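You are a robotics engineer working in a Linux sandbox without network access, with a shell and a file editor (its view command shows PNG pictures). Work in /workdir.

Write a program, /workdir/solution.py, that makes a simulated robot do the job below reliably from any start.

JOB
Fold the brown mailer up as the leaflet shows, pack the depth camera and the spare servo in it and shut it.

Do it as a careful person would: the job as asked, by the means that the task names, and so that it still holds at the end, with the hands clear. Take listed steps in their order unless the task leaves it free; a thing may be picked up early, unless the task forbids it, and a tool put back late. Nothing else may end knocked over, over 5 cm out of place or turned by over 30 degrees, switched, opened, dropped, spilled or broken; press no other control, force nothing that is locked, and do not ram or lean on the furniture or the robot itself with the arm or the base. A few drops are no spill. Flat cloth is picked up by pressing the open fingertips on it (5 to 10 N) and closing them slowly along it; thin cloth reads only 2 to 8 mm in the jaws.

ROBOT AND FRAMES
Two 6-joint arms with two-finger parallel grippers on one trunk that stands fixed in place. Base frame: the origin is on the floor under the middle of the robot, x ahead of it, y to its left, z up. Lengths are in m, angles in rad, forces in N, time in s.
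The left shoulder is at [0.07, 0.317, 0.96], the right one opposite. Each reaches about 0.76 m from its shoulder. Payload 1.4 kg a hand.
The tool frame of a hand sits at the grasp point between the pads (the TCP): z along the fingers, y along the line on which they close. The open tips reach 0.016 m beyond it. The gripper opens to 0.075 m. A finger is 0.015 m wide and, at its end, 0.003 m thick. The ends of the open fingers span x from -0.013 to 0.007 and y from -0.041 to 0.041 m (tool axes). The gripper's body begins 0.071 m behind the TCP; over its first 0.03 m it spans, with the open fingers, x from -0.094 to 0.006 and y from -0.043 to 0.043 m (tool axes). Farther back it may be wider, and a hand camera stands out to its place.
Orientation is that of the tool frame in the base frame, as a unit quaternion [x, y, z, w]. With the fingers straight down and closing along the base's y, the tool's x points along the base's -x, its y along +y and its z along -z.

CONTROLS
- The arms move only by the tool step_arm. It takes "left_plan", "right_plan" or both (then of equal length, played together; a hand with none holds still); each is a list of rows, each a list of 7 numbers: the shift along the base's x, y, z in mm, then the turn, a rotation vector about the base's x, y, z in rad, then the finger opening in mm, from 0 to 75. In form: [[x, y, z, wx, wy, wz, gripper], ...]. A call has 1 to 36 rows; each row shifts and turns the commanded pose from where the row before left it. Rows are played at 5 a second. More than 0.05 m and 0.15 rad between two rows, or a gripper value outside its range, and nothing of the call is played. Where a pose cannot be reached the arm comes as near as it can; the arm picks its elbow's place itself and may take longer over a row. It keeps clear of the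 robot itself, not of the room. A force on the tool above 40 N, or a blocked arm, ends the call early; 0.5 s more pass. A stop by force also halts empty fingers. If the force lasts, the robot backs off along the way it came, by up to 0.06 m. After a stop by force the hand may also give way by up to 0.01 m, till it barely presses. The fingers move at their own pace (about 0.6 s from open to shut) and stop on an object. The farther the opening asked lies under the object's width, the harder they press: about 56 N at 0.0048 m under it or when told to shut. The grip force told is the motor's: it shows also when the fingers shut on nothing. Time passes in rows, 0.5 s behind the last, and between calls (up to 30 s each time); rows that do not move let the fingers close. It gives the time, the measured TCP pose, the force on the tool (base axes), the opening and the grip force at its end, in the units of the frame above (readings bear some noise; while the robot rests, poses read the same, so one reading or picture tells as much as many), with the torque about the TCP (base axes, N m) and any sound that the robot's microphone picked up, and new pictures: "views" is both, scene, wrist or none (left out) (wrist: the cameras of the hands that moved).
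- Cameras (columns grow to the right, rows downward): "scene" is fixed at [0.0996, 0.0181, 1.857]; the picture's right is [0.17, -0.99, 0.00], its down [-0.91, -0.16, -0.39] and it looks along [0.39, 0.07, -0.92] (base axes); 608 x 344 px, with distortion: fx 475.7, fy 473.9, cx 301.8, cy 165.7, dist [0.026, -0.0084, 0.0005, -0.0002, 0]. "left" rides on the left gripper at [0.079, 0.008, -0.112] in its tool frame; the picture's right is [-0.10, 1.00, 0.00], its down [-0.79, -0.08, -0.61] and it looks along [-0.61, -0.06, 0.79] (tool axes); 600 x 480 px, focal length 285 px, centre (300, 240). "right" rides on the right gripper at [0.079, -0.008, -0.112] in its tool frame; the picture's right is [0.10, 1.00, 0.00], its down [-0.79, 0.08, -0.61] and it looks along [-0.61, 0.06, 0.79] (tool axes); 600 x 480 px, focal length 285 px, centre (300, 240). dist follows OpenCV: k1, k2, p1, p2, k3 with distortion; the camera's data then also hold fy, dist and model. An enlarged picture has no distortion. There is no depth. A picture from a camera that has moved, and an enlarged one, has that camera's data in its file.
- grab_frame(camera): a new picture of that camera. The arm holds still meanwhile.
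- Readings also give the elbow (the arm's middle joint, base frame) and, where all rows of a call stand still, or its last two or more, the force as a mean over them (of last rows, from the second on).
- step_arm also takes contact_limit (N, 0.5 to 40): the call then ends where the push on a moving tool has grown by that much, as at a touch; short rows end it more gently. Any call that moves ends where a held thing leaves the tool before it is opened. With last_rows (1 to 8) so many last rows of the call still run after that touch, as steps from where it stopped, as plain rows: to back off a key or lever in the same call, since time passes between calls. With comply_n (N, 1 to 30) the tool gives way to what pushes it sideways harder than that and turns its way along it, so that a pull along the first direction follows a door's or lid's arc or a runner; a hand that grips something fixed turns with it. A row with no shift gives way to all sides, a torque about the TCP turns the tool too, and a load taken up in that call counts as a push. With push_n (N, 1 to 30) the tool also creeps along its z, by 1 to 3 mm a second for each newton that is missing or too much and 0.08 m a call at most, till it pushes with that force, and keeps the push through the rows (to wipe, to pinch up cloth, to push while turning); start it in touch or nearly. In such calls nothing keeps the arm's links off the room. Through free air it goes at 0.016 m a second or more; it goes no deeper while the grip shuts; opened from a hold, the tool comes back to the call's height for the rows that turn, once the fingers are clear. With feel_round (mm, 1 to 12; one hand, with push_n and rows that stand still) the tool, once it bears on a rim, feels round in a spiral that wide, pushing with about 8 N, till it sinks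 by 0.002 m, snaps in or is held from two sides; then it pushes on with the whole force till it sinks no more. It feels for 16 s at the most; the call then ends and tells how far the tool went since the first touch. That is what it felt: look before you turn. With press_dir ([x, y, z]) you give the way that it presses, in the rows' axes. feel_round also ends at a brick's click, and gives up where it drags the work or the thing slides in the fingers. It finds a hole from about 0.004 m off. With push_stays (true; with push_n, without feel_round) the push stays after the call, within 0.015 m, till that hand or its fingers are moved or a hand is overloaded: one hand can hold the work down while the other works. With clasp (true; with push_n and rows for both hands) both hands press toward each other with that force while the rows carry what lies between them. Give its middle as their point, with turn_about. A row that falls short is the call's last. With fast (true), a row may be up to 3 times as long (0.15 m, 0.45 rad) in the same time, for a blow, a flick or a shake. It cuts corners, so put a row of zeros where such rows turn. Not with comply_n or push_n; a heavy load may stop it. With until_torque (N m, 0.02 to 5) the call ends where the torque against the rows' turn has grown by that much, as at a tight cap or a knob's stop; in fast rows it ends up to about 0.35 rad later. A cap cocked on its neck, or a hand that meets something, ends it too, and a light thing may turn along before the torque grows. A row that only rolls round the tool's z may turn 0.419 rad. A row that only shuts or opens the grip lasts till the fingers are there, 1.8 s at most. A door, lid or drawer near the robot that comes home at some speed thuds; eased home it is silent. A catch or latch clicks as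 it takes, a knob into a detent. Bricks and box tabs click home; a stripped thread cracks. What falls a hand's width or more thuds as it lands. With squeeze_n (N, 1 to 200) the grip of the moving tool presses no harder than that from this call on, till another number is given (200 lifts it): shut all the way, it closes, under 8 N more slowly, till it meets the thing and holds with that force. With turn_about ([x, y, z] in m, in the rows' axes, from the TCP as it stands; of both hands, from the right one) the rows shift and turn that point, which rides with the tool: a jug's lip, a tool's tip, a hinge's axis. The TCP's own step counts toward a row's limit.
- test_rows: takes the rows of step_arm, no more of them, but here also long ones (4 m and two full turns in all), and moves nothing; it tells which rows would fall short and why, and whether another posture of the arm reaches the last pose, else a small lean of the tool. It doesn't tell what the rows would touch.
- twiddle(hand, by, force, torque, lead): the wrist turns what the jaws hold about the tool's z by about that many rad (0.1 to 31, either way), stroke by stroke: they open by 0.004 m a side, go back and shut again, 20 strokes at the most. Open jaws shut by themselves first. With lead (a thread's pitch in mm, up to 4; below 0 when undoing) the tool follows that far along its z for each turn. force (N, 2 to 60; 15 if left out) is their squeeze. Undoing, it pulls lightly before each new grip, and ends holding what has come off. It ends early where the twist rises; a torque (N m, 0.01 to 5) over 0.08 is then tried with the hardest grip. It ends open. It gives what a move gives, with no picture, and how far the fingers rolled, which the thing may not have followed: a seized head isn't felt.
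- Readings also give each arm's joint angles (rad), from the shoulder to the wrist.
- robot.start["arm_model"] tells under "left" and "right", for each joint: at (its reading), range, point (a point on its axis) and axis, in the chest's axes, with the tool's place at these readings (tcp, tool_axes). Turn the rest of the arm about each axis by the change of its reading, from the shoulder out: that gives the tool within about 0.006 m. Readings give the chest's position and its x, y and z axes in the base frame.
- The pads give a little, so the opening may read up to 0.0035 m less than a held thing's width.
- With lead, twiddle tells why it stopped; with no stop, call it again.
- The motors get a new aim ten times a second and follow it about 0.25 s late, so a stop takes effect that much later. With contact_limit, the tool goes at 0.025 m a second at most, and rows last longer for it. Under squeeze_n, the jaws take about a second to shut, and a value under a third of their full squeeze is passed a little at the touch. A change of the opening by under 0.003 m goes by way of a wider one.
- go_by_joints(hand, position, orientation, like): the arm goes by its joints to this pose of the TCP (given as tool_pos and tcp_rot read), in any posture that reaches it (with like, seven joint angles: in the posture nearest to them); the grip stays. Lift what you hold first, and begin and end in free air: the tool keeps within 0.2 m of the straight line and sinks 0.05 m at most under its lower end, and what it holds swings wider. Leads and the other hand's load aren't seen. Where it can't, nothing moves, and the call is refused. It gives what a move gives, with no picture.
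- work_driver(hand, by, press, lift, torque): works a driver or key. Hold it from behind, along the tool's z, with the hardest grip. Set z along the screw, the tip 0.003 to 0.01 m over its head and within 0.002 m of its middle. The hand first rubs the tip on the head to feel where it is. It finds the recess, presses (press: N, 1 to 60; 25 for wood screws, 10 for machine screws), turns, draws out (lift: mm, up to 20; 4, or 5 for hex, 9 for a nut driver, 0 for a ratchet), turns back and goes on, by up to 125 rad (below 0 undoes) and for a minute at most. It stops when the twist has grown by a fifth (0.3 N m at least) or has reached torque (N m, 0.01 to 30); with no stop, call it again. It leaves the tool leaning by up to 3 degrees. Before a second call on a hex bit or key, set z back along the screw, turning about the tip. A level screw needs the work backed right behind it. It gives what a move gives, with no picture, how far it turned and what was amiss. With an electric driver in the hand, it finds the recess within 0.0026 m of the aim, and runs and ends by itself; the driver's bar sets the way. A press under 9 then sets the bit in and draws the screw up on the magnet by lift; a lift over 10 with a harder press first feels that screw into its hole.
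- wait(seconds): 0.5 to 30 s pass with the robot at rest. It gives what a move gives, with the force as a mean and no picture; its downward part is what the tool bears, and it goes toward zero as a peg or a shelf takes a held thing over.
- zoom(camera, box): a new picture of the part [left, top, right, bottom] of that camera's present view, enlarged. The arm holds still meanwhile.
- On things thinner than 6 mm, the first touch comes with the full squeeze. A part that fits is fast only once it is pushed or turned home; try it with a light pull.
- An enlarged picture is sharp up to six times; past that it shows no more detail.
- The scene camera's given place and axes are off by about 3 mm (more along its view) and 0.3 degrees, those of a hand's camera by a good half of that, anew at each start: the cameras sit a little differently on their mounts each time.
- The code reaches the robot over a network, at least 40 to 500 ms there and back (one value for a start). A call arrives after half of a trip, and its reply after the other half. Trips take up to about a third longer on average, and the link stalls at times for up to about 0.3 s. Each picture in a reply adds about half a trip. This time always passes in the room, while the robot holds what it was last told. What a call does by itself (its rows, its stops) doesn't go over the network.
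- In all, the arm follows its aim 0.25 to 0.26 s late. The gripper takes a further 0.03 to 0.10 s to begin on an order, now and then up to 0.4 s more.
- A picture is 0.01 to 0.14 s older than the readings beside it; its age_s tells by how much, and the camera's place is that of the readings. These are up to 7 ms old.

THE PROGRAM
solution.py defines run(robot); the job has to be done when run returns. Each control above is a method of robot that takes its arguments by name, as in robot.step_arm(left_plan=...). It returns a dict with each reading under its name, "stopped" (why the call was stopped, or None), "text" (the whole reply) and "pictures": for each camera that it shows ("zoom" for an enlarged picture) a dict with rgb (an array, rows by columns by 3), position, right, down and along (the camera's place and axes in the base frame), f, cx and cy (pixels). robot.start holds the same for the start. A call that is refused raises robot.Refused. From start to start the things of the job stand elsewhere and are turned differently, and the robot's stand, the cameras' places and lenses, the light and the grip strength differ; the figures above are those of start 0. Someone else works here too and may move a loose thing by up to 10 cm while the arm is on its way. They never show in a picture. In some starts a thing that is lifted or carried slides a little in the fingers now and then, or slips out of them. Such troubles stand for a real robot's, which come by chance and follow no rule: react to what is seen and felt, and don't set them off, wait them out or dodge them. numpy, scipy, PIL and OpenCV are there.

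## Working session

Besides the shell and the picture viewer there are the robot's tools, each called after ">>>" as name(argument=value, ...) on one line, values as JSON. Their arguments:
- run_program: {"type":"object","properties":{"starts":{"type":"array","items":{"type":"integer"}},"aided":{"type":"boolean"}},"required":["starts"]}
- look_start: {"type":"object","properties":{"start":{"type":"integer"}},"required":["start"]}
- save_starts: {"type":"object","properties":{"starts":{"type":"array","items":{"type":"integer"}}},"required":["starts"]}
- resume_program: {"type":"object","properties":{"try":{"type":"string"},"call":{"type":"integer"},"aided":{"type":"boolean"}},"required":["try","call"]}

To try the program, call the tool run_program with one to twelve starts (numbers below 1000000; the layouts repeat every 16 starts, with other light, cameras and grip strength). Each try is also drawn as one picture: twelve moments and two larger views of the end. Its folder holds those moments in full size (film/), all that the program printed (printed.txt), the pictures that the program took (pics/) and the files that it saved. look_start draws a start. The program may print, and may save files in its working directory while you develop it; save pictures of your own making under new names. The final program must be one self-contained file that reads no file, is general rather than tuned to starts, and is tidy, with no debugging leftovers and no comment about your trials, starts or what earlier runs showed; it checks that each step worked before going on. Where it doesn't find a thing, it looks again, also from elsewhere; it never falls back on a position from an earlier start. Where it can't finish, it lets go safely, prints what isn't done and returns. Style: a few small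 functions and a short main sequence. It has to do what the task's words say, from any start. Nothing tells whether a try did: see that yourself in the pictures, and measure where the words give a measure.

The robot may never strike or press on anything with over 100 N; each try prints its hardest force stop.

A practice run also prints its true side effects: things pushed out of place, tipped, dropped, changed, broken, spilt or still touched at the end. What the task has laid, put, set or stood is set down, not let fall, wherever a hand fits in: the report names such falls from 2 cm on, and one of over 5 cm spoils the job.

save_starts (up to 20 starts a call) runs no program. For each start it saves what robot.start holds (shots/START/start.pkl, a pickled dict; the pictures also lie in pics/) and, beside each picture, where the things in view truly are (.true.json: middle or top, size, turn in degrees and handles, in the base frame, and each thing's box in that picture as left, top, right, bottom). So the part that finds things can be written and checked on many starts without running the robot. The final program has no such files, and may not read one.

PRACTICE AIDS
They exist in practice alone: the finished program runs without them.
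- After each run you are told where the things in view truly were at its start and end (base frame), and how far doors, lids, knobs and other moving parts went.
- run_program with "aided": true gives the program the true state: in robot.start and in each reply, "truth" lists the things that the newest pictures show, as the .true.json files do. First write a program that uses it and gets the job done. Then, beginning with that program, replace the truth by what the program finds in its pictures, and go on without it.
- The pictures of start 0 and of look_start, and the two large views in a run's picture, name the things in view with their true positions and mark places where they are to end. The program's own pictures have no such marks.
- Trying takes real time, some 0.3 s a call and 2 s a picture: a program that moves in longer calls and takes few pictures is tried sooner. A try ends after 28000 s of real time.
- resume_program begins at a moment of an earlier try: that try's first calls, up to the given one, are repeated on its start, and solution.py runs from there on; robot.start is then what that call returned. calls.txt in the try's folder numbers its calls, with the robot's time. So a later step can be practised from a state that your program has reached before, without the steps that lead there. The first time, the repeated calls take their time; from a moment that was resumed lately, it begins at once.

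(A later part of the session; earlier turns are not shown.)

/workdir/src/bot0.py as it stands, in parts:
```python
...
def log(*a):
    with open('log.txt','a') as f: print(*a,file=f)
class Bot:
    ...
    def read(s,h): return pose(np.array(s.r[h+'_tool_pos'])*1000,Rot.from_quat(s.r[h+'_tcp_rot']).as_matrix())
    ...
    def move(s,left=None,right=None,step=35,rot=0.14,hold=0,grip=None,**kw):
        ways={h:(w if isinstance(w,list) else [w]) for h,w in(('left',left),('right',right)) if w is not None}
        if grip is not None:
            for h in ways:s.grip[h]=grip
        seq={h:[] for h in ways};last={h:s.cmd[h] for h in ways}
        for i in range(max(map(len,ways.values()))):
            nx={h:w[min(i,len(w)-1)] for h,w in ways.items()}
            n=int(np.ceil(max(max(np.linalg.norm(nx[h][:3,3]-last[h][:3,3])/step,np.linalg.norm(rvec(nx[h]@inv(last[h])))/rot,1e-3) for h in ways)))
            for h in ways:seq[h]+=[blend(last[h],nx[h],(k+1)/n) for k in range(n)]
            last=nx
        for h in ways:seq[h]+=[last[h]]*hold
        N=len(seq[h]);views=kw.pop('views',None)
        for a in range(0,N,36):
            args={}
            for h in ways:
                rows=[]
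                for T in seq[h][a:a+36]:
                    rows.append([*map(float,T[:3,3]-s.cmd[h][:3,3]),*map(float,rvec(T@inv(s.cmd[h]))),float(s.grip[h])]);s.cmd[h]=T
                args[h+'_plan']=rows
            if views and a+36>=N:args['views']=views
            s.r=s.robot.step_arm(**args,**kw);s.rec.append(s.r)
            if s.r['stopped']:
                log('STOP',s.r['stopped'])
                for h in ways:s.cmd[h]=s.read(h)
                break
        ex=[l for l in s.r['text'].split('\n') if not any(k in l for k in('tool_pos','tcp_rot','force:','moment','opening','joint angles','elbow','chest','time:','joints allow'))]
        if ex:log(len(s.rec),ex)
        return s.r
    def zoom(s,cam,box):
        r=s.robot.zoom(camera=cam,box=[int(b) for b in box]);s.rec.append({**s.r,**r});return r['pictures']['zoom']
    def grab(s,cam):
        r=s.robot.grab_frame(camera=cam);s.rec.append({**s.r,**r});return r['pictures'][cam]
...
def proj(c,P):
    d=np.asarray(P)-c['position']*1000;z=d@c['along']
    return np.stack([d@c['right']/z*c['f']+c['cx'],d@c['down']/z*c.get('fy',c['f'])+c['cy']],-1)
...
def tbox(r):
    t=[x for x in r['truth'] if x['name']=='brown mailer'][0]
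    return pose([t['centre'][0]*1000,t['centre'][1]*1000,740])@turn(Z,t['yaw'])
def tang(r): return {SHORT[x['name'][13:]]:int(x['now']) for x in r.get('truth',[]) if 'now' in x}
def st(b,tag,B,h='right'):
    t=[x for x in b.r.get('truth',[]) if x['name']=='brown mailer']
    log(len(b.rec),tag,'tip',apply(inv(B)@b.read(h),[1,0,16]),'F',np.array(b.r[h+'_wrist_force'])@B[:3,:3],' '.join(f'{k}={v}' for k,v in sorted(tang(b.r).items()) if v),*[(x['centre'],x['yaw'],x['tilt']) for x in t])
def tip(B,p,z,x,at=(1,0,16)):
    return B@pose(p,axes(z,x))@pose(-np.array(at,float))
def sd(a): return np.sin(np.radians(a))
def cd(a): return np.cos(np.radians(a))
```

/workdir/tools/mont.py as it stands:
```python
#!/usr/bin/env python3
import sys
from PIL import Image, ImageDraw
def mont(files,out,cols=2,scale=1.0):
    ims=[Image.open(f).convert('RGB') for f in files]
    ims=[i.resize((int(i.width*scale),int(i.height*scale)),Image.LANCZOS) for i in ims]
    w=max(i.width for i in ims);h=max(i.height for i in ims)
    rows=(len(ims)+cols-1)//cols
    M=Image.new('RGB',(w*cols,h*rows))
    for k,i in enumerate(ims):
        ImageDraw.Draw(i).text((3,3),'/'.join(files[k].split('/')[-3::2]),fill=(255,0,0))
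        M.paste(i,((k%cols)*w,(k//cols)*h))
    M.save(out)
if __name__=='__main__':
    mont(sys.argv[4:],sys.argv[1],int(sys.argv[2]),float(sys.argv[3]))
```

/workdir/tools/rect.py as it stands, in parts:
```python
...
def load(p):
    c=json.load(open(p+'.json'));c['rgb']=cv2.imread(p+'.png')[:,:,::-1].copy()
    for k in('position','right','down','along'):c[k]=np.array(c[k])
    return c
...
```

View /workdir/v/a.png

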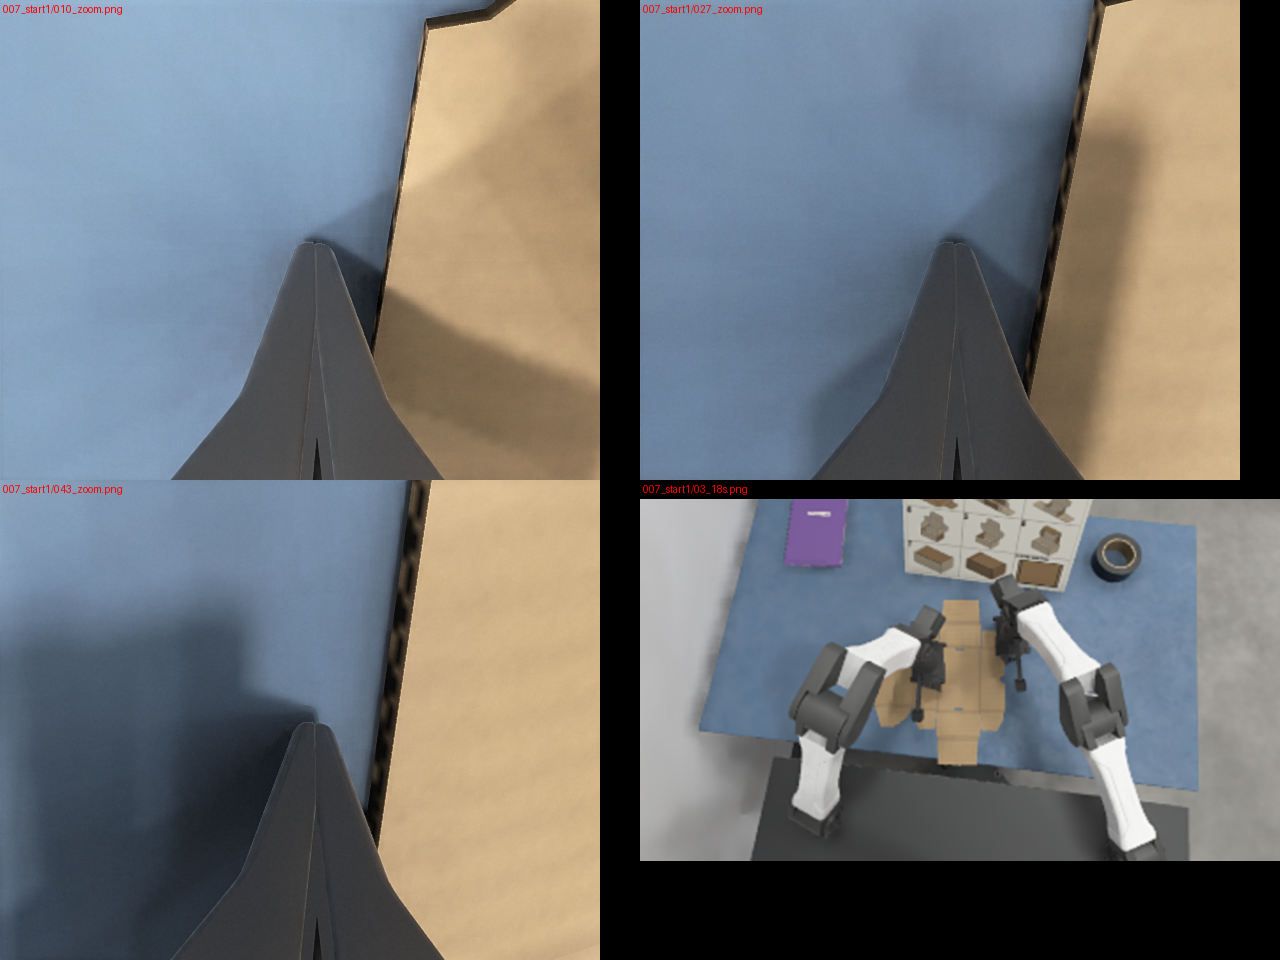

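```bash
cd /workdir; sed -i "s/'F',np.array(b.r\[h+'_wrist_force'\])@B\[:3,:3\],/'F',np.array(b.r[h+'_wrist_force'])@B[:3,:3],'g',round(b.r[h+'_opening']*1000,1),b.r[h+'_finger_force'],/" src/bot0.py; cat > src/e1.py <<'EOF'
def main(b):
    B=tbox(b.r)
    def P(a,z,y=-37,g=75): return tip(B,[40,y,z],[0,-sd(a),-cd(a)],-X,at=(1,g/2,16))
    b.move(left=tip(B,[-30,300,160],-Z,-X),right=P(-4,30),grip=75)
    b.move(right=P(-4,8),step=10,hold=2)
    b.move(right=P(-4,-6),step=4,hold=2);st(b,'press',B);b.grab('right')
    b.move(right=P(-4,-6),grip=0,hold=5,squeeze_n=8);st(b,'sq',B);b.grab('right')
    for a in(0,5,10,15,20,30,40,50):
        b.move(right=P(a,-6,-39,70),rot=0.04);st(b,f'a{a}',B)
    b.grab('right')
    b.move(right=P(a,-6,-39,70),grip=75,hold=4);st(b,f'open',B)
    b.move(right=P(a,40,-39,70),hold=4);st(b,f'up',B)
    b.r=b.robot.wait(seconds=10);st(b,'wait',B)
EOF
cat src/base.py src/bot0.py src/e1.py > solution.py
```

```text
(no output)
```

>>> run_program(starts=[1], aided=true)

```text
start 1: the program ran to its end; ended at 41 s after 18 calls; force stops 0; side effects: none; picture: runs/008_start1/film.png
truly, at the start (base frame, m): brown mailer middle [0.402, 0.067, 0.741], turned 5.0 degrees; depth camera middle [0.382, -0.235, 0.749], turned -89.0 degrees; brown mailer inside top [0.401, 0.071, 0.743], turned 5.0 degrees; spare servo middle [0.397, 0.369, 0.75], turned 148.0 degrees; brown mailer left lid wing middle [0.293, 0.22, 0.741], turned to 0.0 degrees (shut 90.0, open 0.0); brown mailer lid middle [0.387, 0.229, 0.741], turned to -0.0 degrees (shut 90.0, open 0.0); brown mailer left back ear middle [0.292, 0.138, 0.741], turned to 0.0 degrees (shut 90.0, open 0.0); brown mailer tuck flap middle [0.38, 0.305, 0.741],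 turned to -0.0 degrees (shut 90.0, open 0.0); brown mailer back wall middle [0.394, 0.149, 0.741], turned to -0.0 degrees (shut 90.0, open 0.0); brown mailer right lid wing middle [0.481, 0.238, 0.741], turned to 0.0 degrees (shut 90.0, open 0.0); brown mailer left outer wall middle [0.288, 0.057, 0.741], turned to -0.0 degrees (shut 90.0, open 0.0); brown mailer right back ear middle [0.496, 0.157, 0.741], turned to 0.0 degrees (shut 90.0, open 0.0); brown mailer left wall top middle [0.254, 0.054, 0.741], turned to -0.0 degrees (shut 90.0, open 0.0); brown mailer left front ear middle [0.307, -0.022, 0.741], turned to -0.0 degrees (shut 90.0, open 0.0); brown mailer left inner wall middle [0.222, 0.051, 0.741], turned to -0.0 degrees (shut 90.0, open 0.0); brown mailer right outer wall middle [0.515, 0.078, 0.741], turned to -0.0 degrees (shut 90.0, open 0.0)
truly, at the end (base frame, m): brown mailer middle [0.396, 0.058, 0.742], turned 6.0 degrees; depth camera middle [0.382, -0.235, 0.749], turned -89.0 degrees; brown mailer inside top [0.396, 0.062, 0.743], turned 6.0 degrees; spare servo middle [0.397, 0.369, 0.75], turned 148.0 degrees; brown mailer front wall middle [0.405, -0.023, 0.742], turned to 0.6 degrees (shut 90.0, open 0.0); brown mailer right front ear middle [0.506, -0.011, 0.742], turned to 0.3 degrees (shut 90.0, open 0.0); brown mailer right outer wall middle [0.51, 0.07, 0.742], turned to 0.0 degrees (shut 90.0, open 0.0); brown mailer right wall top middle [0.543, 0.073, 0.742], turned to 0.0 degrees (shut 90.0, open 0.0); brown mailer left front ear middle [0.303, -0.032, 0.742], turned to 0.1 degrees (shut 90.0, open 0.0); brown mailer right inner wall middle [0.576, 0.077, 0.742], turned to 0.0 degrees (shut 90.0, open 0.0); brown mailer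 back wall middle [0.388, 0.14, 0.742], turned to -0.0 degrees (shut 90.0, open 0.0); brown mailer right back ear middle [0.49, 0.149, 0.742], turned to 0.2 degrees (shut 90.0, open 0.0); brown mailer left outer wall middle [0.283, 0.047, 0.742], turned to 0.1 degrees (shut 90.0, open 0.0); brown mailer tuck flap middle [0.372, 0.296, 0.741], turned to 0.0 degrees (shut 90.0, open 0.0); brown mailer left wall top middle [0.249, 0.044, 0.742], turned to -0.0 degrees (shut 90.0, open 0.0); brown mailer left back ear middle [0.286, 0.128, 0.742], turned to 0.3 degrees (shut 90.0, open 0.0)
truly, parts that move: brown mailer left lid wing turns from 90 (shut) to 0 (open) degrees: 0 at the start, 0 to 0 on the way, 0 at the end; brown mailer lid turns from 90 (shut) to 0 (open) degrees: -0 at the start, -0 to -0 on the way, -0 at the end; brown mailer left back ear turns from 90 (shut) to 0 (open) degrees: 0 at the start, 0 to 0.3 on the way, 0.3 at the end; brown mailer tuck flap turns from 90 (shut) to 0 (open) degrees: -0 at the start, -0 to -0 on the way, 0 at the end; brown mailer back wall turns from 90 (shut) to 0 (open) degrees: -0 at the start, -0.1 to -0 on the way, -0 at the end; brown mailer right lid wing turns from 90 (shut) to 0 (open) degrees: 0 at the start, 0 to 0 on the way, 0 at the end; brown mailer left outer wall turns from 90 (shut) to 0 (open) degrees: -0 at the start, -0 to 0.5 on the way, 0.1 at the end; brown mailer right back ear turns from 90 (shut) to 0 (open) degrees: 0 at the start, 0 to 0.2 on the way, 0.2 at the end
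```

```bash
cd /workdir; P=$(ls -d runs/* | tail -1); cat $P/log.txt; tools/mont.py v/a.png 3 0.8 $(ls $P/pics/*right.png | tail -3)
```

```text
3 press tip [ 39.9 -73.2   1.7] F [ 5.6  2.8 13.5] g 75.0 0.1  ([0.402, 0.067, 0.741], 5.0, 0)
5 sq tip [ 39.3 -74.1   1.5] F [ 0.3 -2.9 12.9] g 65.1 7.6  ([0.402, 0.066, 0.741], 5.0, 0)
7 a0 tip [ 39.7 -72.9   3.2] F [-5.4 -5.5  9.9] g 65.1 6.3 F=3 ([0.402, 0.066, 0.741], 6.0, 0)
8 a5 tip [ 50.3 -66.2  12. ] F [ 0.6 -5.1 19.8] g 65.1 6.7 F=5 ([0.402, 0.066, 0.741], 6.0, 0)
9 a10 tip [ 43.  -70.3   6.1] F [ 4.  -1.5 13.1] g 64.9 6.0 F=8 ([0.401, 0.066, 0.741], 6.0, 0)
10 a15 tip [ 42.7 -70.4   6.9] F [ 2.6 -2.2 12.9] g 64.9 6.0 F=9 ([0.401, 0.066, 0.741], 5.0, 0)
11 a20 tip [ 37.4 -71.    5.1] F [ 1.2 -0.  12.1] g 42.1 0.1  ([0.399, 0.062, 0.742], 5.0, 0)
12 a30 tip [ 43.2 -64.2  13.8] F [ 1.   1.5 20.6] g 15.6 0.7  ([0.397, 0.053, 0.742], 4.0, 0)
13 a40 tip [ 30.5 -75.1   3.2] F [-5.9 -3.7  8.1] g 0.0 39.5  ([0.394, 0.039, 0.742], 3.0, 0)
14 a50 tip [ 24.9 -78.2  -4.4] F [ 2.1  1.3 -0.8] g 0.0 39.0  ([0.396, 0.039, 0.742], 3.0, 0)
16 open tip [ 32.9 -90.4  13.7] F [-0.1 -2.7 18.7] g 74.1 0.0  ([0.397, 0.052, 0.741], 5.0, 0)
17 ['right hand out of reach, approached as far as the arm can: row 2 (row 2: joint 4 at its end (1 is at the shoulder); short by 0.023 m and 0.0 rad)']
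17 up tip [ 42.9 -79.4  26.4] F [-5.5 -6.8 11.7] g 74.3 0.0  ([0.396, 0.054, 0.741], 5.0, 0)
17 wait tip [ 34.8 -75.   19.3] F [-2.  -3.3 -0.3] g 75.0 0.1  ([0.396, 0.058, 0.742], 6.0, 0)
```

View /workdir/v/a.png

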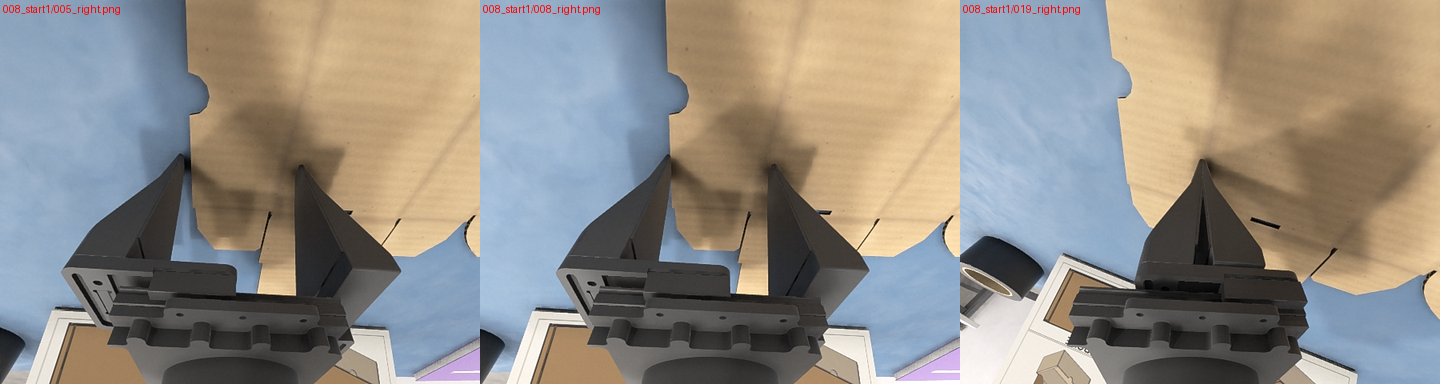

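```bash
cd /workdir; cat > tools/top.py <<'EOF'
import sys,pickle,numpy as np,cv2
def top(s):
    d=pickle.load(open(f'shots/{s}/start.pkl','rb'));c=d['pictures']['scene']
    S=0.36
    xs=np.arange(1000,0,-1/S);ys=np.arange(650,-650,-1/S);Y,X=np.meshgrid(ys,xs)
    D=np.stack([X,Y,X*0+741],-1)-c['position']*1000;z=D@c['along'];u=D@c['right']/z;v=D@c['down']/z
    k=c.get('dist',[0]*5);r2=u*u+v*v;g=1+k[0]*r2+k[1]*r2*r2
    im=cv2.remap(c['rgb'],(u*g*c['f']+c['cx']).astype('f4'),(v*g*c.get('fy',c['f'])+c['cy']).astype('f4'),cv2.INTER_LINEAR)
    px=lambda x,y:(int((650-y)*S),int((1000-x)*S))
    for x in range(100,1000,100):cv2.line(im,px(x,30),px(x,-30),(255,255,0));cv2.putText(im,str(x),px(x,640),0,0.35,(255,255,0));cv2.line(im,px(x,650),px(x,500),(255,255,0))
    for y in(300,-300):cv2.circle(im,px(60,y),int(490*S),(255,0,0))
    cv2.putText(im,str(s),(200,350),0,0.6,(0,255,0));print(s,c['rgb'].shape,c['f'],k,c.get('model'),[(d['pictures'][h]['f'],d['pictures'][h].get('dist')) for h in('left','right')])
    return im
I=[top(s) for s in sys.argv[1:]]
cv2.imwrite('v/a.png',np.vstack([np.hstack(I[i:i+4]) for i in range(0,len(I),4)])[:,:,::-1])
EOF
python3 tools/top.py 0 1 2 3 4 5 6 7
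```

```text
0 (344, 608, 3) 475.7 [ 0.026  -0.0084  0.0005 -0.0002  0.    ] radial [(284.6, None), (284.6, None)]
1 (344, 608, 3) 394.5 [ 0.026  -0.0084  0.0005 -0.0002  0.    ] radial [(284.6, None), (284.6, None)]
2 (344, 608, 3) 451.6 [ 0.026  -0.0084  0.0005 -0.0002  0.    ] radial [(284.6, None), (284.6, None)]
3 (344, 608, 3) 434.6 [ 0.026  -0.0084  0.0005 -0.0002  0.    ] radial [(284.6, None), (284.6, None)]
4 (344, 608, 3) 409.9 [ 0.026  -0.0084  0.0005 -0.0002  0.    ] radial [(284.6, None), (284.6, None)]
5 (344, 608, 3) 475.7 [ 0.026  -0.0084  0.0005 -0.0002  0.    ] radial [(284.6, None), (284.6, None)]
6 (344, 608, 3) 475.7 [ 0.026  -0.0084  0.0005 -0.0002  0.    ] radial [(284.6, None), (284.6, None)]
7 (344, 608, 3) 475.7 [ 0.026  -0.0084  0.0005 -0.0002  0.    ] radial [(284.6, None), (284.6, None)]
```

View /workdir/v/a.png

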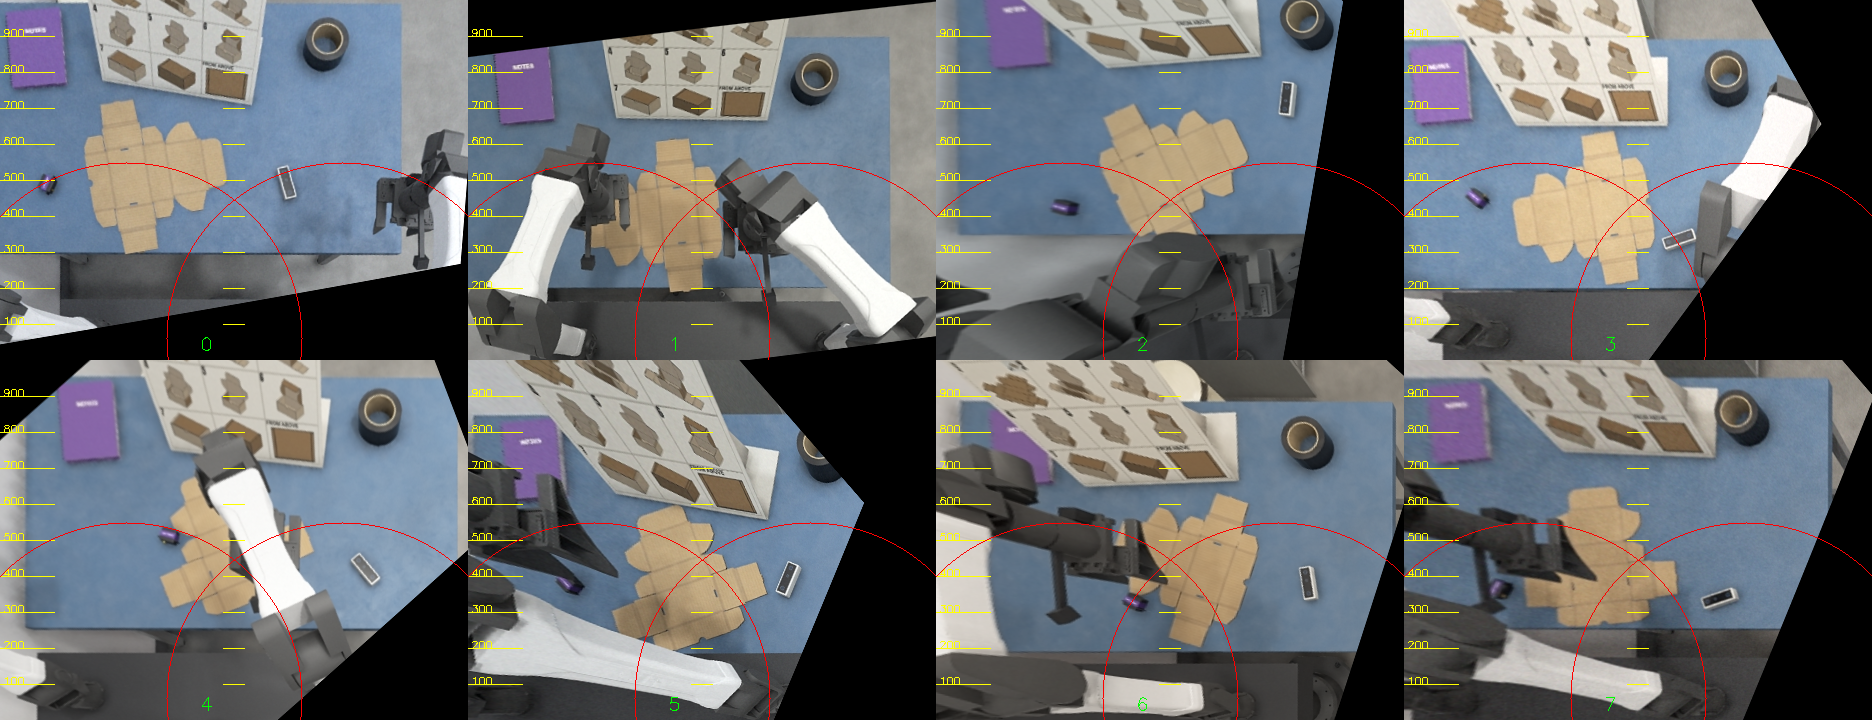

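>>> save_starts(starts=[8,9,10,11,12,13,14,15,16,18,34,50])

```text
shots/8: start.pkl, pics/000_scene.true.json, pics/000_right.true.json, pics/000_left.true.json
shots/9: start.pkl, pics/000_scene.true.json, pics/000_right.true.json, pics/000_left.true.json
shots/10: start.pkl, pics/000_scene.true.json, pics/000_right.true.json, pics/000_left.true.json
shots/11: start.pkl, pics/000_scene.true.json, pics/000_right.true.json, pics/000_left.true.json
shots/12: start.pkl, pics/000_scene.true.json, pics/000_right.true.json, pics/000_left.true.json
shots/13: start.pkl, pics/000_scene.true.json, pics/000_right.true.json, pics/000_left.true.json
shots/14: start.pkl, pics/000_scene.true.json, pics/000_right.true.json, pics/000_left.true.json
shots/15: start.pkl, pics/000_scene.true.json, pics/000_right.true.json, pics/000_left.true.json
shots/16: start.pkl, pics/000_scene.true.json, pics/000_right.true.json, pics/000_left.true.json
shots/18: start.pkl, pics/000_scene.true.json, pics/000_right.true.json, pics/000_left.true.json
shots/34: start.pkl, pics/000_scene.true.json, pics/000_right.true.json, pics/000_left.true.json
shots/50: start.pkl, pics/000_scene.true.json, pics/000_right.true.json, pics/000_left.true.json
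```

```bash
cd /workdir; python3 tools/top.py 8 9 10 11 12 13 14 15 16 18 34 50 >/dev/null; python3 - <<'EOF'
import json,pickle
for s in [*range(8,17),18,34,50]:
    t=json.load(open(f'shots/{s}/pics/000_scene.true.json'))['things']
    d=pickle.load(open(f'shots/{s}/start.pkl','rb'))
    print(s,[(x['name'][6:9],x.get('centre')[:2],x.get('yaw')) for x in t if x['name'] in('brown mailer','depth camera','spare servo')],t[0]['centre'][2],d['pictures']['scene']['position'].round(2))
EOF
```

```text
8 [('mai', [0.409, 0.053], -66.0), ('cam', [0.537, -0.262], -109.0), ('ser', [0.528, 0.347], -110.0)] 0.741 [-0.11 -1.62  2.1 ]
9 [('mai', [0.47, 0.111], 102.0), ('cam', [0.41, -0.228], 41.0), ('ser', [0.405, 0.412], 31.0)] 0.741 [ 0.16 -0.61  1.42]
10 [('mai', [0.469, -0.038], 53.0), ('cam', [0.36, -0.398], 92.0), ('ser', [0.38, 0.384], 139.0)] 0.741 [ 0.17 -0.64  1.58]
11 [('mai', [0.416, -0.017], -96.0), ('cam', [0.358, -0.314], -64.0), ('ser', [0.383, 0.296], 124.0)] 0.741 [ 0.15 -0.74  1.39]
12 [('mai', [0.265, -0.025], -59.0), ('cam', [0.25, -0.295], 146.0), ('ser', [0.403, 0.331], -124.0)] 0.741 [ 0.11 -0.25  1.73]
13 [('mai', [0.406, 0.044], -89.0), ('cam', [0.596, -0.143], 156.0), ('ser', [0.51, 0.295], 0.0)] 0.741 [ 0.33 -0.58  1.66]
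14 [('mai', [0.487, -0.075], -61.0), ('cam', [0.5, -0.307], -165.0), ('ser', [0.533, 0.204], -19.0)] 0.741 [ 0.2  -0.64  1.64]
15 [('mai', [0.535, 0.149], 121.0), ('cam', [0.486, -0.153], -179.0), ('ser', [0.435, 0.474], -7.0)] 0.741 [-0.11 -0.49  1.99]
16 [('mai', [0.511, 0.291], -170.0), ('cam', [0.492, -0.146], -164.0), ('ser', [0.487, 0.512], 156.0)] 0.741 [-0.04 -0.42  1.6 ]
18 [('mai', [0.5, 0.041], -155.0), ('cam', [0.718, -0.337], -6.0), ('ser', [0.423, 0.268], 74.0)] 0.741 [ 0.31 -0.03  1.82]
34 [('mai', [0.5, 0.041], -155.0), ('cam', [0.718, -0.337], -6.0), ('ser', [0.423, 0.268], 74.0)] 0.741 [ 0.13 -0.51  1.67]
50 [('mai', [0.5, 0.041], -155.0), ('cam', [0.718, -0.337], -6.0), ('ser', [0.423, 0.268], 74.0)] 0.741 [ 0.37 -0.58  1.7 ]
```

View /workdir/v/a.png

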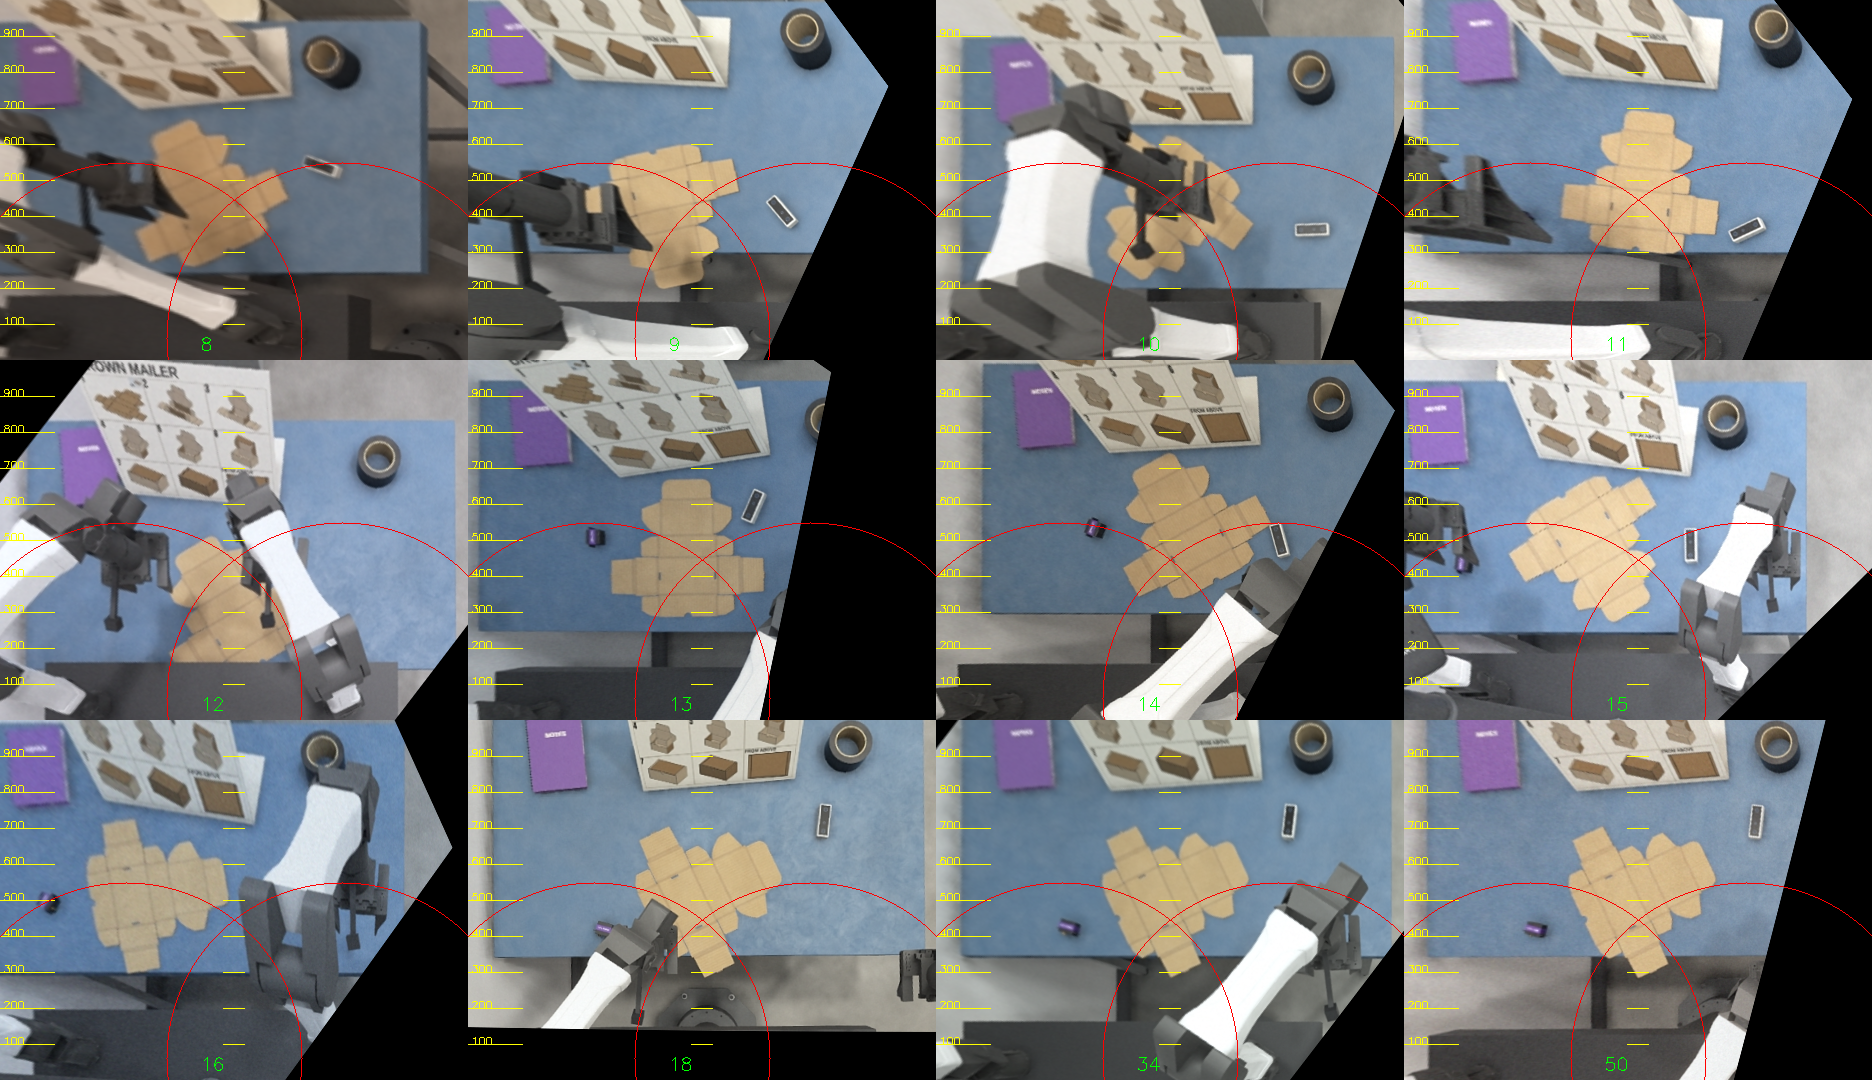

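```bash
cd /workdir; cat > src/e1.py <<'EOF'
def main(b):
    B=tbox(b.r)
    zl=[sd(30),0.15,-cd(30)]
    def P(y,z,t=40): return tip(B,[35,y,z],[-0.2,sd(t),-cd(t)],X)
    b.move(left=tip(B,[-20,30,60],zl,-Y),right=P(-200,150),grip=0)
    b.move(left=tip(B,[-20,30,10],zl,-Y),step=10,hold=2)
    b.move(left=tip(B,[-20,30,0],zl,-Y),step=4,hold=2);st(b,'press',B,'left')
    b.move(left=tip(B,[-20,-15,0],zl,-Y),step=4,hold=2);st(b,'drag',B,'left')
    b.move(left=tip(B,[-20,-15,30],zl,-Y),step=8,hold=2);st(b,'up',B,'left')
    B=tbox(b.r)
    b.move(left=tip(B,[-45,22,12],zl,-Y),step=10,hold=2)
    b.move(left=tip(B,[-43,22,-10],zl,-Y),step=4,hold=2);st(b,'press',B,'left')
    b.move(right=[P(-140,20),P(-135,-20),P(-106,-20)],step=10)
    def A(a,r=48,o=4): return P(-51.5-r*cd(a)-o*sd(a),1.5+r*sd(a)-o*cd(a),40 if a<100 else 40-(a-100)*0.0+ (a-100)*0.2)
    a0=0
    for am in(30,60,90,120,150,175):
        for a in np.linspace(a0,am,3):
            b.move(right=[A(x) for x in np.linspace(a0,a,5)],step=5);a0=a;st(b,f'a{a}',B)
        b.grab('scene')
        b.move(right=[A(x) for x in np.linspace(am,max(-15,am-120),10)],step=10);a0=max(-15,am-120);st(b,'rel',B)
        b.r=b.robot.wait(seconds=10);st(b,'wait',B)
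EOF
cat src/base.py src/bot0.py src/e1.py > solution.py
```

```text
(no output)
```

>>> run_program(starts=[11], aided=true)

```text
start 11: the program ran to its end; ended at 151 s after 44 calls; force stops 0; side effects: mailer is still touched; picture: runs/010_start11/film.png
truly, at the start (base frame, m): brown mailer middle [0.416, -0.017, 0.741], turned -96.0 degrees; depth camera middle [0.358, -0.314, 0.749], turned -64.0 degrees; brown mailer inside top [0.42, -0.017, 0.743], turned -96.0 degrees; spare servo middle [0.383, 0.296, 0.75], turned 124.0 degrees; brown mailer left front ear middle [0.347, 0.094, 0.741], turned to -0.0 degrees (shut 90.0, open 0.0); brown mailer left outer wall middle [0.429, 0.097, 0.741], turned to -0.0 degrees (shut 90.0, open 0.0); brown mailer front wall middle [0.335, -0.008, 0.741], turned to 0.0 degrees (shut 90.0, open 0.0); brown mailer left wall top middle [0.432, 0.13, 0.741], turned to -0.0 degrees (shut 90.0, open 0.0); brown mailer left inner wall middle [0.436, 0.163, 0.741], turned to -0.0 degrees (shut 90.0, open 0.0); brown mailer right front ear middle [0.325, -0.11, 0.741], turned to -0.0 degrees (shut 90.0, open 0.0); brown mailer left back ear middle [0.508, 0.076, 0.741], turned to 0.0 degrees (shut 90.0, open 0.0); brown mailer right outer wall middle [0.404, -0.13, 0.741], turned to -0.0 degrees (shut 90.0, open 0.0); brown mailer right wall top middle [0.4, -0.164, 0.741], turned to -0.0 degrees (shut 90.0, open 0.0); brown mailer back wall middle [0.498, -0.026, 0.741], turned to -0.0 degrees (shut 90.0, open 0.0); brown mailer right inner wall middle [0.397, -0.196, 0.741], turned to -0.0 degrees (shut 90.0, open 0.0); brown mailer right back ear middle [0.485, -0.127, 0.741], turned to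 0.0 degrees (shut 90.0, open 0.0)
truly, at the end (base frame, m): brown mailer middle [0.391, -0.036, 0.741], turned -95.0 degrees; depth camera middle [0.358, -0.314, 0.749], turned -64.0 degrees; brown mailer inside top [0.395, -0.036, 0.743], turned -95.0 degrees; spare servo middle [0.383, 0.296, 0.75], turned 124.0 degrees; brown mailer left outer wall middle [0.401, 0.078, 0.742], turned to 0.1 degrees (shut 90.0, open 0.0); brown mailer left back ear middle [0.48, 0.059, 0.742], turned to 0.1 degrees (shut 90.0, open 0.0); brown mailer back wall middle [0.472, -0.043, 0.741], turned to 0.0 degrees (shut 90.0, open 0.0); brown mailer left wall top middle [0.404, 0.112, 0.742], turned to -0.0 degrees (shut 90.0, open 0.0); brown mailer left front ear middle [0.32, 0.074, 0.742], turned to 0.1 degrees (shut 90.0, open 0.0); brown mailer front wall middle [0.309, -0.028, 0.742], turned to 0.1 degrees (shut 90.0, open 0.0); brown mailer left inner wall middle [0.407, 0.144, 0.742], turned to -0.0 degrees (shut 90.0, open 0.0); brown mailer left lid wing middle [0.561, 0.043, 0.741], turned to 0.0 degrees (shut 90.0, open 0.0); brown mailer lid middle [0.552, -0.051, 0.742], turned to -0.0 degrees (shut 90.0, open 0.0); brown mailer right back ear middle [0.461, -0.145, 0.742], turned to 0.0 degrees (shut 90.0, open 0.0); brown mailer right outer wall middle [0.38, -0.149, 0.742], turned to 0.4 degrees (shut 90.0, open 0.0); brown mailer right front ear middle [0.301, -0.13, 0.742], turned to -0.0 degrees (shut 90.0, open 0.0)
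truly, parts that move: brown mailer left front ear turns from 90 (shut) to 0 (open) degrees: -0 at the start, -0 to 0.1 on the way, 0.1 at the end; brown mailer left outer wall turns from 90 (shut) to 0 (open) degrees: -0 at the start, -0 to 0.1 on the way, 0.1 at the end; brown mailer front wall turns from 90 (shut) to 0 (open) degrees: 0 at the start, 0 to 0.2 on the way, 0.1 at the end; brown mailer left wall top turns from 90 (shut) to 0 (open) degrees: -0 at the start, -0 to -0 on the way, -0 at the end; brown mailer left inner wall turns from 90 (shut) to 0 (open) degrees: -0 at the start, -0 to -0 on the way, -0 at the end; brown mailer right front ear turns from 90 (shut) to 0 (open) degrees: -0 at the start, -0 to -0 on the way, -0 at the end; brown mailer left back ear turns from 90 (shut) to 0 (open) degrees: 0 at the start, 0 to 0.1 on the way, 0.1 at the end; brown mailer right outer wall turns from 90 (shut) to 0 (open) degrees: -0 at the start, -0 to 0.6 on the way, 0.4 at the end
```

```bash
cd /workdir; P=$(ls -d runs/* | tail -1); cat $P/log.txt; tools/mont.py v/a.png 3 0.8 $(ls $P/pics/*scene.png | tail -6)
```

```text
3 press tip [-19.5  28.1   8.2] F [-4.2 -2.1 11.4] g 0.0 43.1  ([0.417, -0.018, 0.741], -96.0, 0)
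4 drag tip [-12.3   2.5  10.3] F [-1.   7.4  5.8] g 0.0 42.7  ([0.396, -0.025, 0.741], -96.0, 0)
5 up tip [-19.9 -14.7  27.8] F [-0.1 -0.6 -3. ] g 0.0 43.5  ([0.391, -0.024, 0.741], -95.0, 0)
7 press tip [-38.2  20.1   5.9] F [-8.1 -1.5 21.4] g 0.0 43.4  ([0.391, -0.03, 0.741], -95.0, 0)
8 ["right hand out of reach, approached as far as the arm can: row 8 (row 8: the arm would meet the robot's body; short by 0.008 m and 0.0 rad)"]
9 a0.0 tip [  28.5 -151.2  101.7] F [ 0.7 -1.5 -3.6] g 0.0 43.4  ([0.391, -0.031, 0.741], -95.0, 0)
10 a15.0 tip [  28.2 -150.4  113.2] F [-0.2 -0.4 -2.6] g 0.0 42.5  ([0.391, -0.031, 0.741], -95.0, 0)
11 a30.0 tip [  28.6 -146.7  125.2] F [-0.7 -0.7 -3.3] g 0.0 43.2  ([0.391, -0.031, 0.741], -95.0, 0)
13 rel tip [  30.7 -148.5   91.1] F [ 0.3 -1.   1.6] g 0.0 42.8  ([0.391, -0.031, 0.741], -95.0, 0)
13 wait tip [  30.4 -148.5   90.6] F [ 1.  -0.8  1.3] g 0.0 42.8  ([0.391, -0.032, 0.741], -95.0, 0)
14 a-15.0 tip [  30.4 -148.5   90.6] F [ 1.  -0.9  0.9] g 0.0 43.6  ([0.391, -0.032, 0.741], -95.0, 0)
15 a22.5 tip [  28.1 -148.5  119.2] F [ 0.2  0.1 -3. ] g 0.0 43.5  ([0.391, -0.032, 0.741], -95.0, 0)
16 a60.0 tip [  29.2 -130.5  143.9] F [-0.6 -1.6 -4.3] g 0.0 42.7  ([0.391, -0.032, 0.741], -95.0, 0)
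18 rel tip [  30.6 -149.5   89.7] F [-1.  -0.1  2.3] g 0.0 42.8  ([0.391, -0.032, 0.741], -95.0, 0)
18 wait tip [  30.  -149.5   89.5] F [ 0.3 -0.2  2.4] g 0.0 43.4  ([0.391, -0.033, 0.741], -95.0, 0)
19 a-15.0 tip [  30.  -149.4   89.4] F [ 0.1 -0.2  1.8] g 0.0 43.2  ([0.391, -0.033, 0.741], -95.0, 0)
20 a37.5 tip [  27.7 -145.   130.1] F [-0.2 -1.5 -2.8] g 0.0 43.4  ([0.391, -0.033, 0.741], -95.0, 0)
21 a90.0 tip [  33.  -108.1  152.2] F [-0.3 -1.5 -1. ] g 0.0 43.3  ([0.391, -0.033, 0.741], -95.0, 0)
23 rel tip [  31.2 -150.4   89.4] F [-1.   0.2  1.7] g 0.0 43.2  ([0.391, -0.033, 0.741], -95.0, 0)
23 wait tip [  29.6 -149.8   89.1] F [0.2 0.1 1.8] g 0.0 43.4  ([0.391, -0.033, 0.741], -95.0, 0)
24 a-15.0 tip [  29.7 -149.8   89. ] F [ 1.5 -0.8  2.5] g 0.0 43.3  ([0.391, -0.034, 0.741], -95.0, 0)
25 a52.5 tip [  28.8 -134.9  139.8] F [-0.9 -0.5 -3.1] g 0.0 43.1  ([0.391, -0.034, 0.741], -95.0, 0)
26 a120.0 tip [ 29.3 -85.4 147.9] F [-0.1 -0.8  2.1] g 0.0 42.7  ([0.391, -0.034, 0.741], -95.0, 0)
28 rel tip [  30.3 -152.3  101.4] F [-0.4  1.4  2.3] g 0.0 43.2  ([0.391, -0.034, 0.741], -95.0, 0)
28 wait tip [  30.4 -152.   101. ] F [-0.5  0.7  1.3] g 0.0 42.9  ([0.391, -0.034, 0.741], -95.0, 0)
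29 a0.0 tip [  30.5 -152.   101. ] F [-0.3 -0.1  1.2] g 0.0 42.6  ([0.391, -0.034, 0.741], -95.0, 0)
30 a75.0 tip [  28.2 -119.1  150.4] F [-0.5  0.5 -2.7] g 0.0 43.0  ([0.391, -0.035, 0.741], -95.0, 0)
31 a150.0 tip [ 29.2 -67.3 130.9] F [-0.2 -1.3  3.5] g 0.0 43.3  ([0.391, -0.035, 0.741], -95.0, 0)
33 rel tip [  29.  -149.1  126.2] F [0.3 0.4 2.1] g 0.0 43.4  ([0.391, -0.035, 0.741], -95.0, 0)
33 wait tip [  29.  -149.2  125.6] F [1.9 0.6 1.3] g 0.0 43.0  ([0.391, -0.035, 0.741], -95.0, 0)
34 a30.0 tip [  29.1 -149.2  125.6] F [2.1 0.7 1.8] g 0.0 43.2  ([0.391, -0.035, 0.741], -95.0, 0)
35 a102.5 tip [ 31.8 -98.8 153.3] F [ 4.6 -1.8  0. ] g 0.0 42.7  ([0.391, -0.035, 0.741], -95.0, 0)
36 a175.0 tip [ 29.6 -59.2 111.2] F [0.6 0.3 2.7] g 0.0 43.1  ([0.391, -0.035, 0.741], -95.0, 0)
38 rel tip [  25.5 -135.6  143.2] F [0.8 1.7 1.6] g 0.0 43.2  ([0.391, -0.035, 0.741], -95.0, 0)
38 wait tip [  26.1 -135.8  142.6] F [1.2 0.7 1.4] g 0.0 42.6  ([0.391, -0.036, 0.741], -95.0, 0)
```

View /workdir/v/a.png

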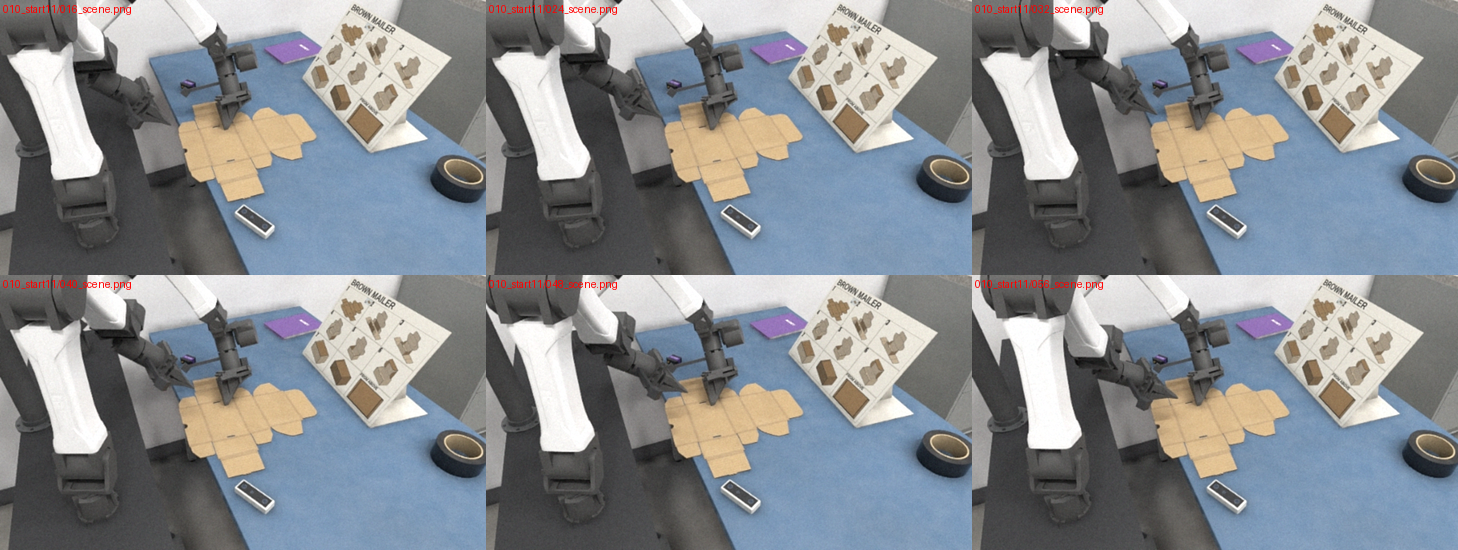

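```bash
cd /workdir; python3 - <<'EOF'
s=open('src/bot0.py').read()
s=s.replace("""            if s.r['stopped']:
                log('STOP',s.r['stopped'])""","""            if s.r['stopped'] or 'out of reach' in s.r['text']:
                log('STOP',s.r['stopped'])""")
open('src/bot0.py','w').write(s)
EOF
cat > src/e1.py <<'EOF'
def main(b):
    B=tbox(b.r)
    def P(y,z,t=22): return tip(B,[35,y,z],[-0.3,sd(t),-cd(t)],X)
    def A(a,r=50,o=6): return P(-51.5-r*cd(a)-o*sd(a),1.5+r*sd(a)-o*cd(a))
    b.move(right=[P(-128,40),P(-122,-15),P(-104,-15)],step=10)
    a0=-5
    for am in(30,60,90,120,150,175):
        for a in np.linspace(a0,am,3)[1:]:
            b.move(right=[A(x) for x in np.linspace(a0,a,5)],step=5);a0=a;st(b,f'a{a}',B)
        if tang(b.r)['F']<3:break
        b.grab('scene')
        b.move(right=[A(x) for x in np.linspace(am,max(-5,am-120),10)],step=10);a0=max(-5,am-120);st(b,'rel',B)
        b.r=b.robot.wait(seconds=10);st(b,'wait',B)
EOF
cat src/base.py src/bot0.py src/e1.py > solution.py
```

```text
(no output)
```

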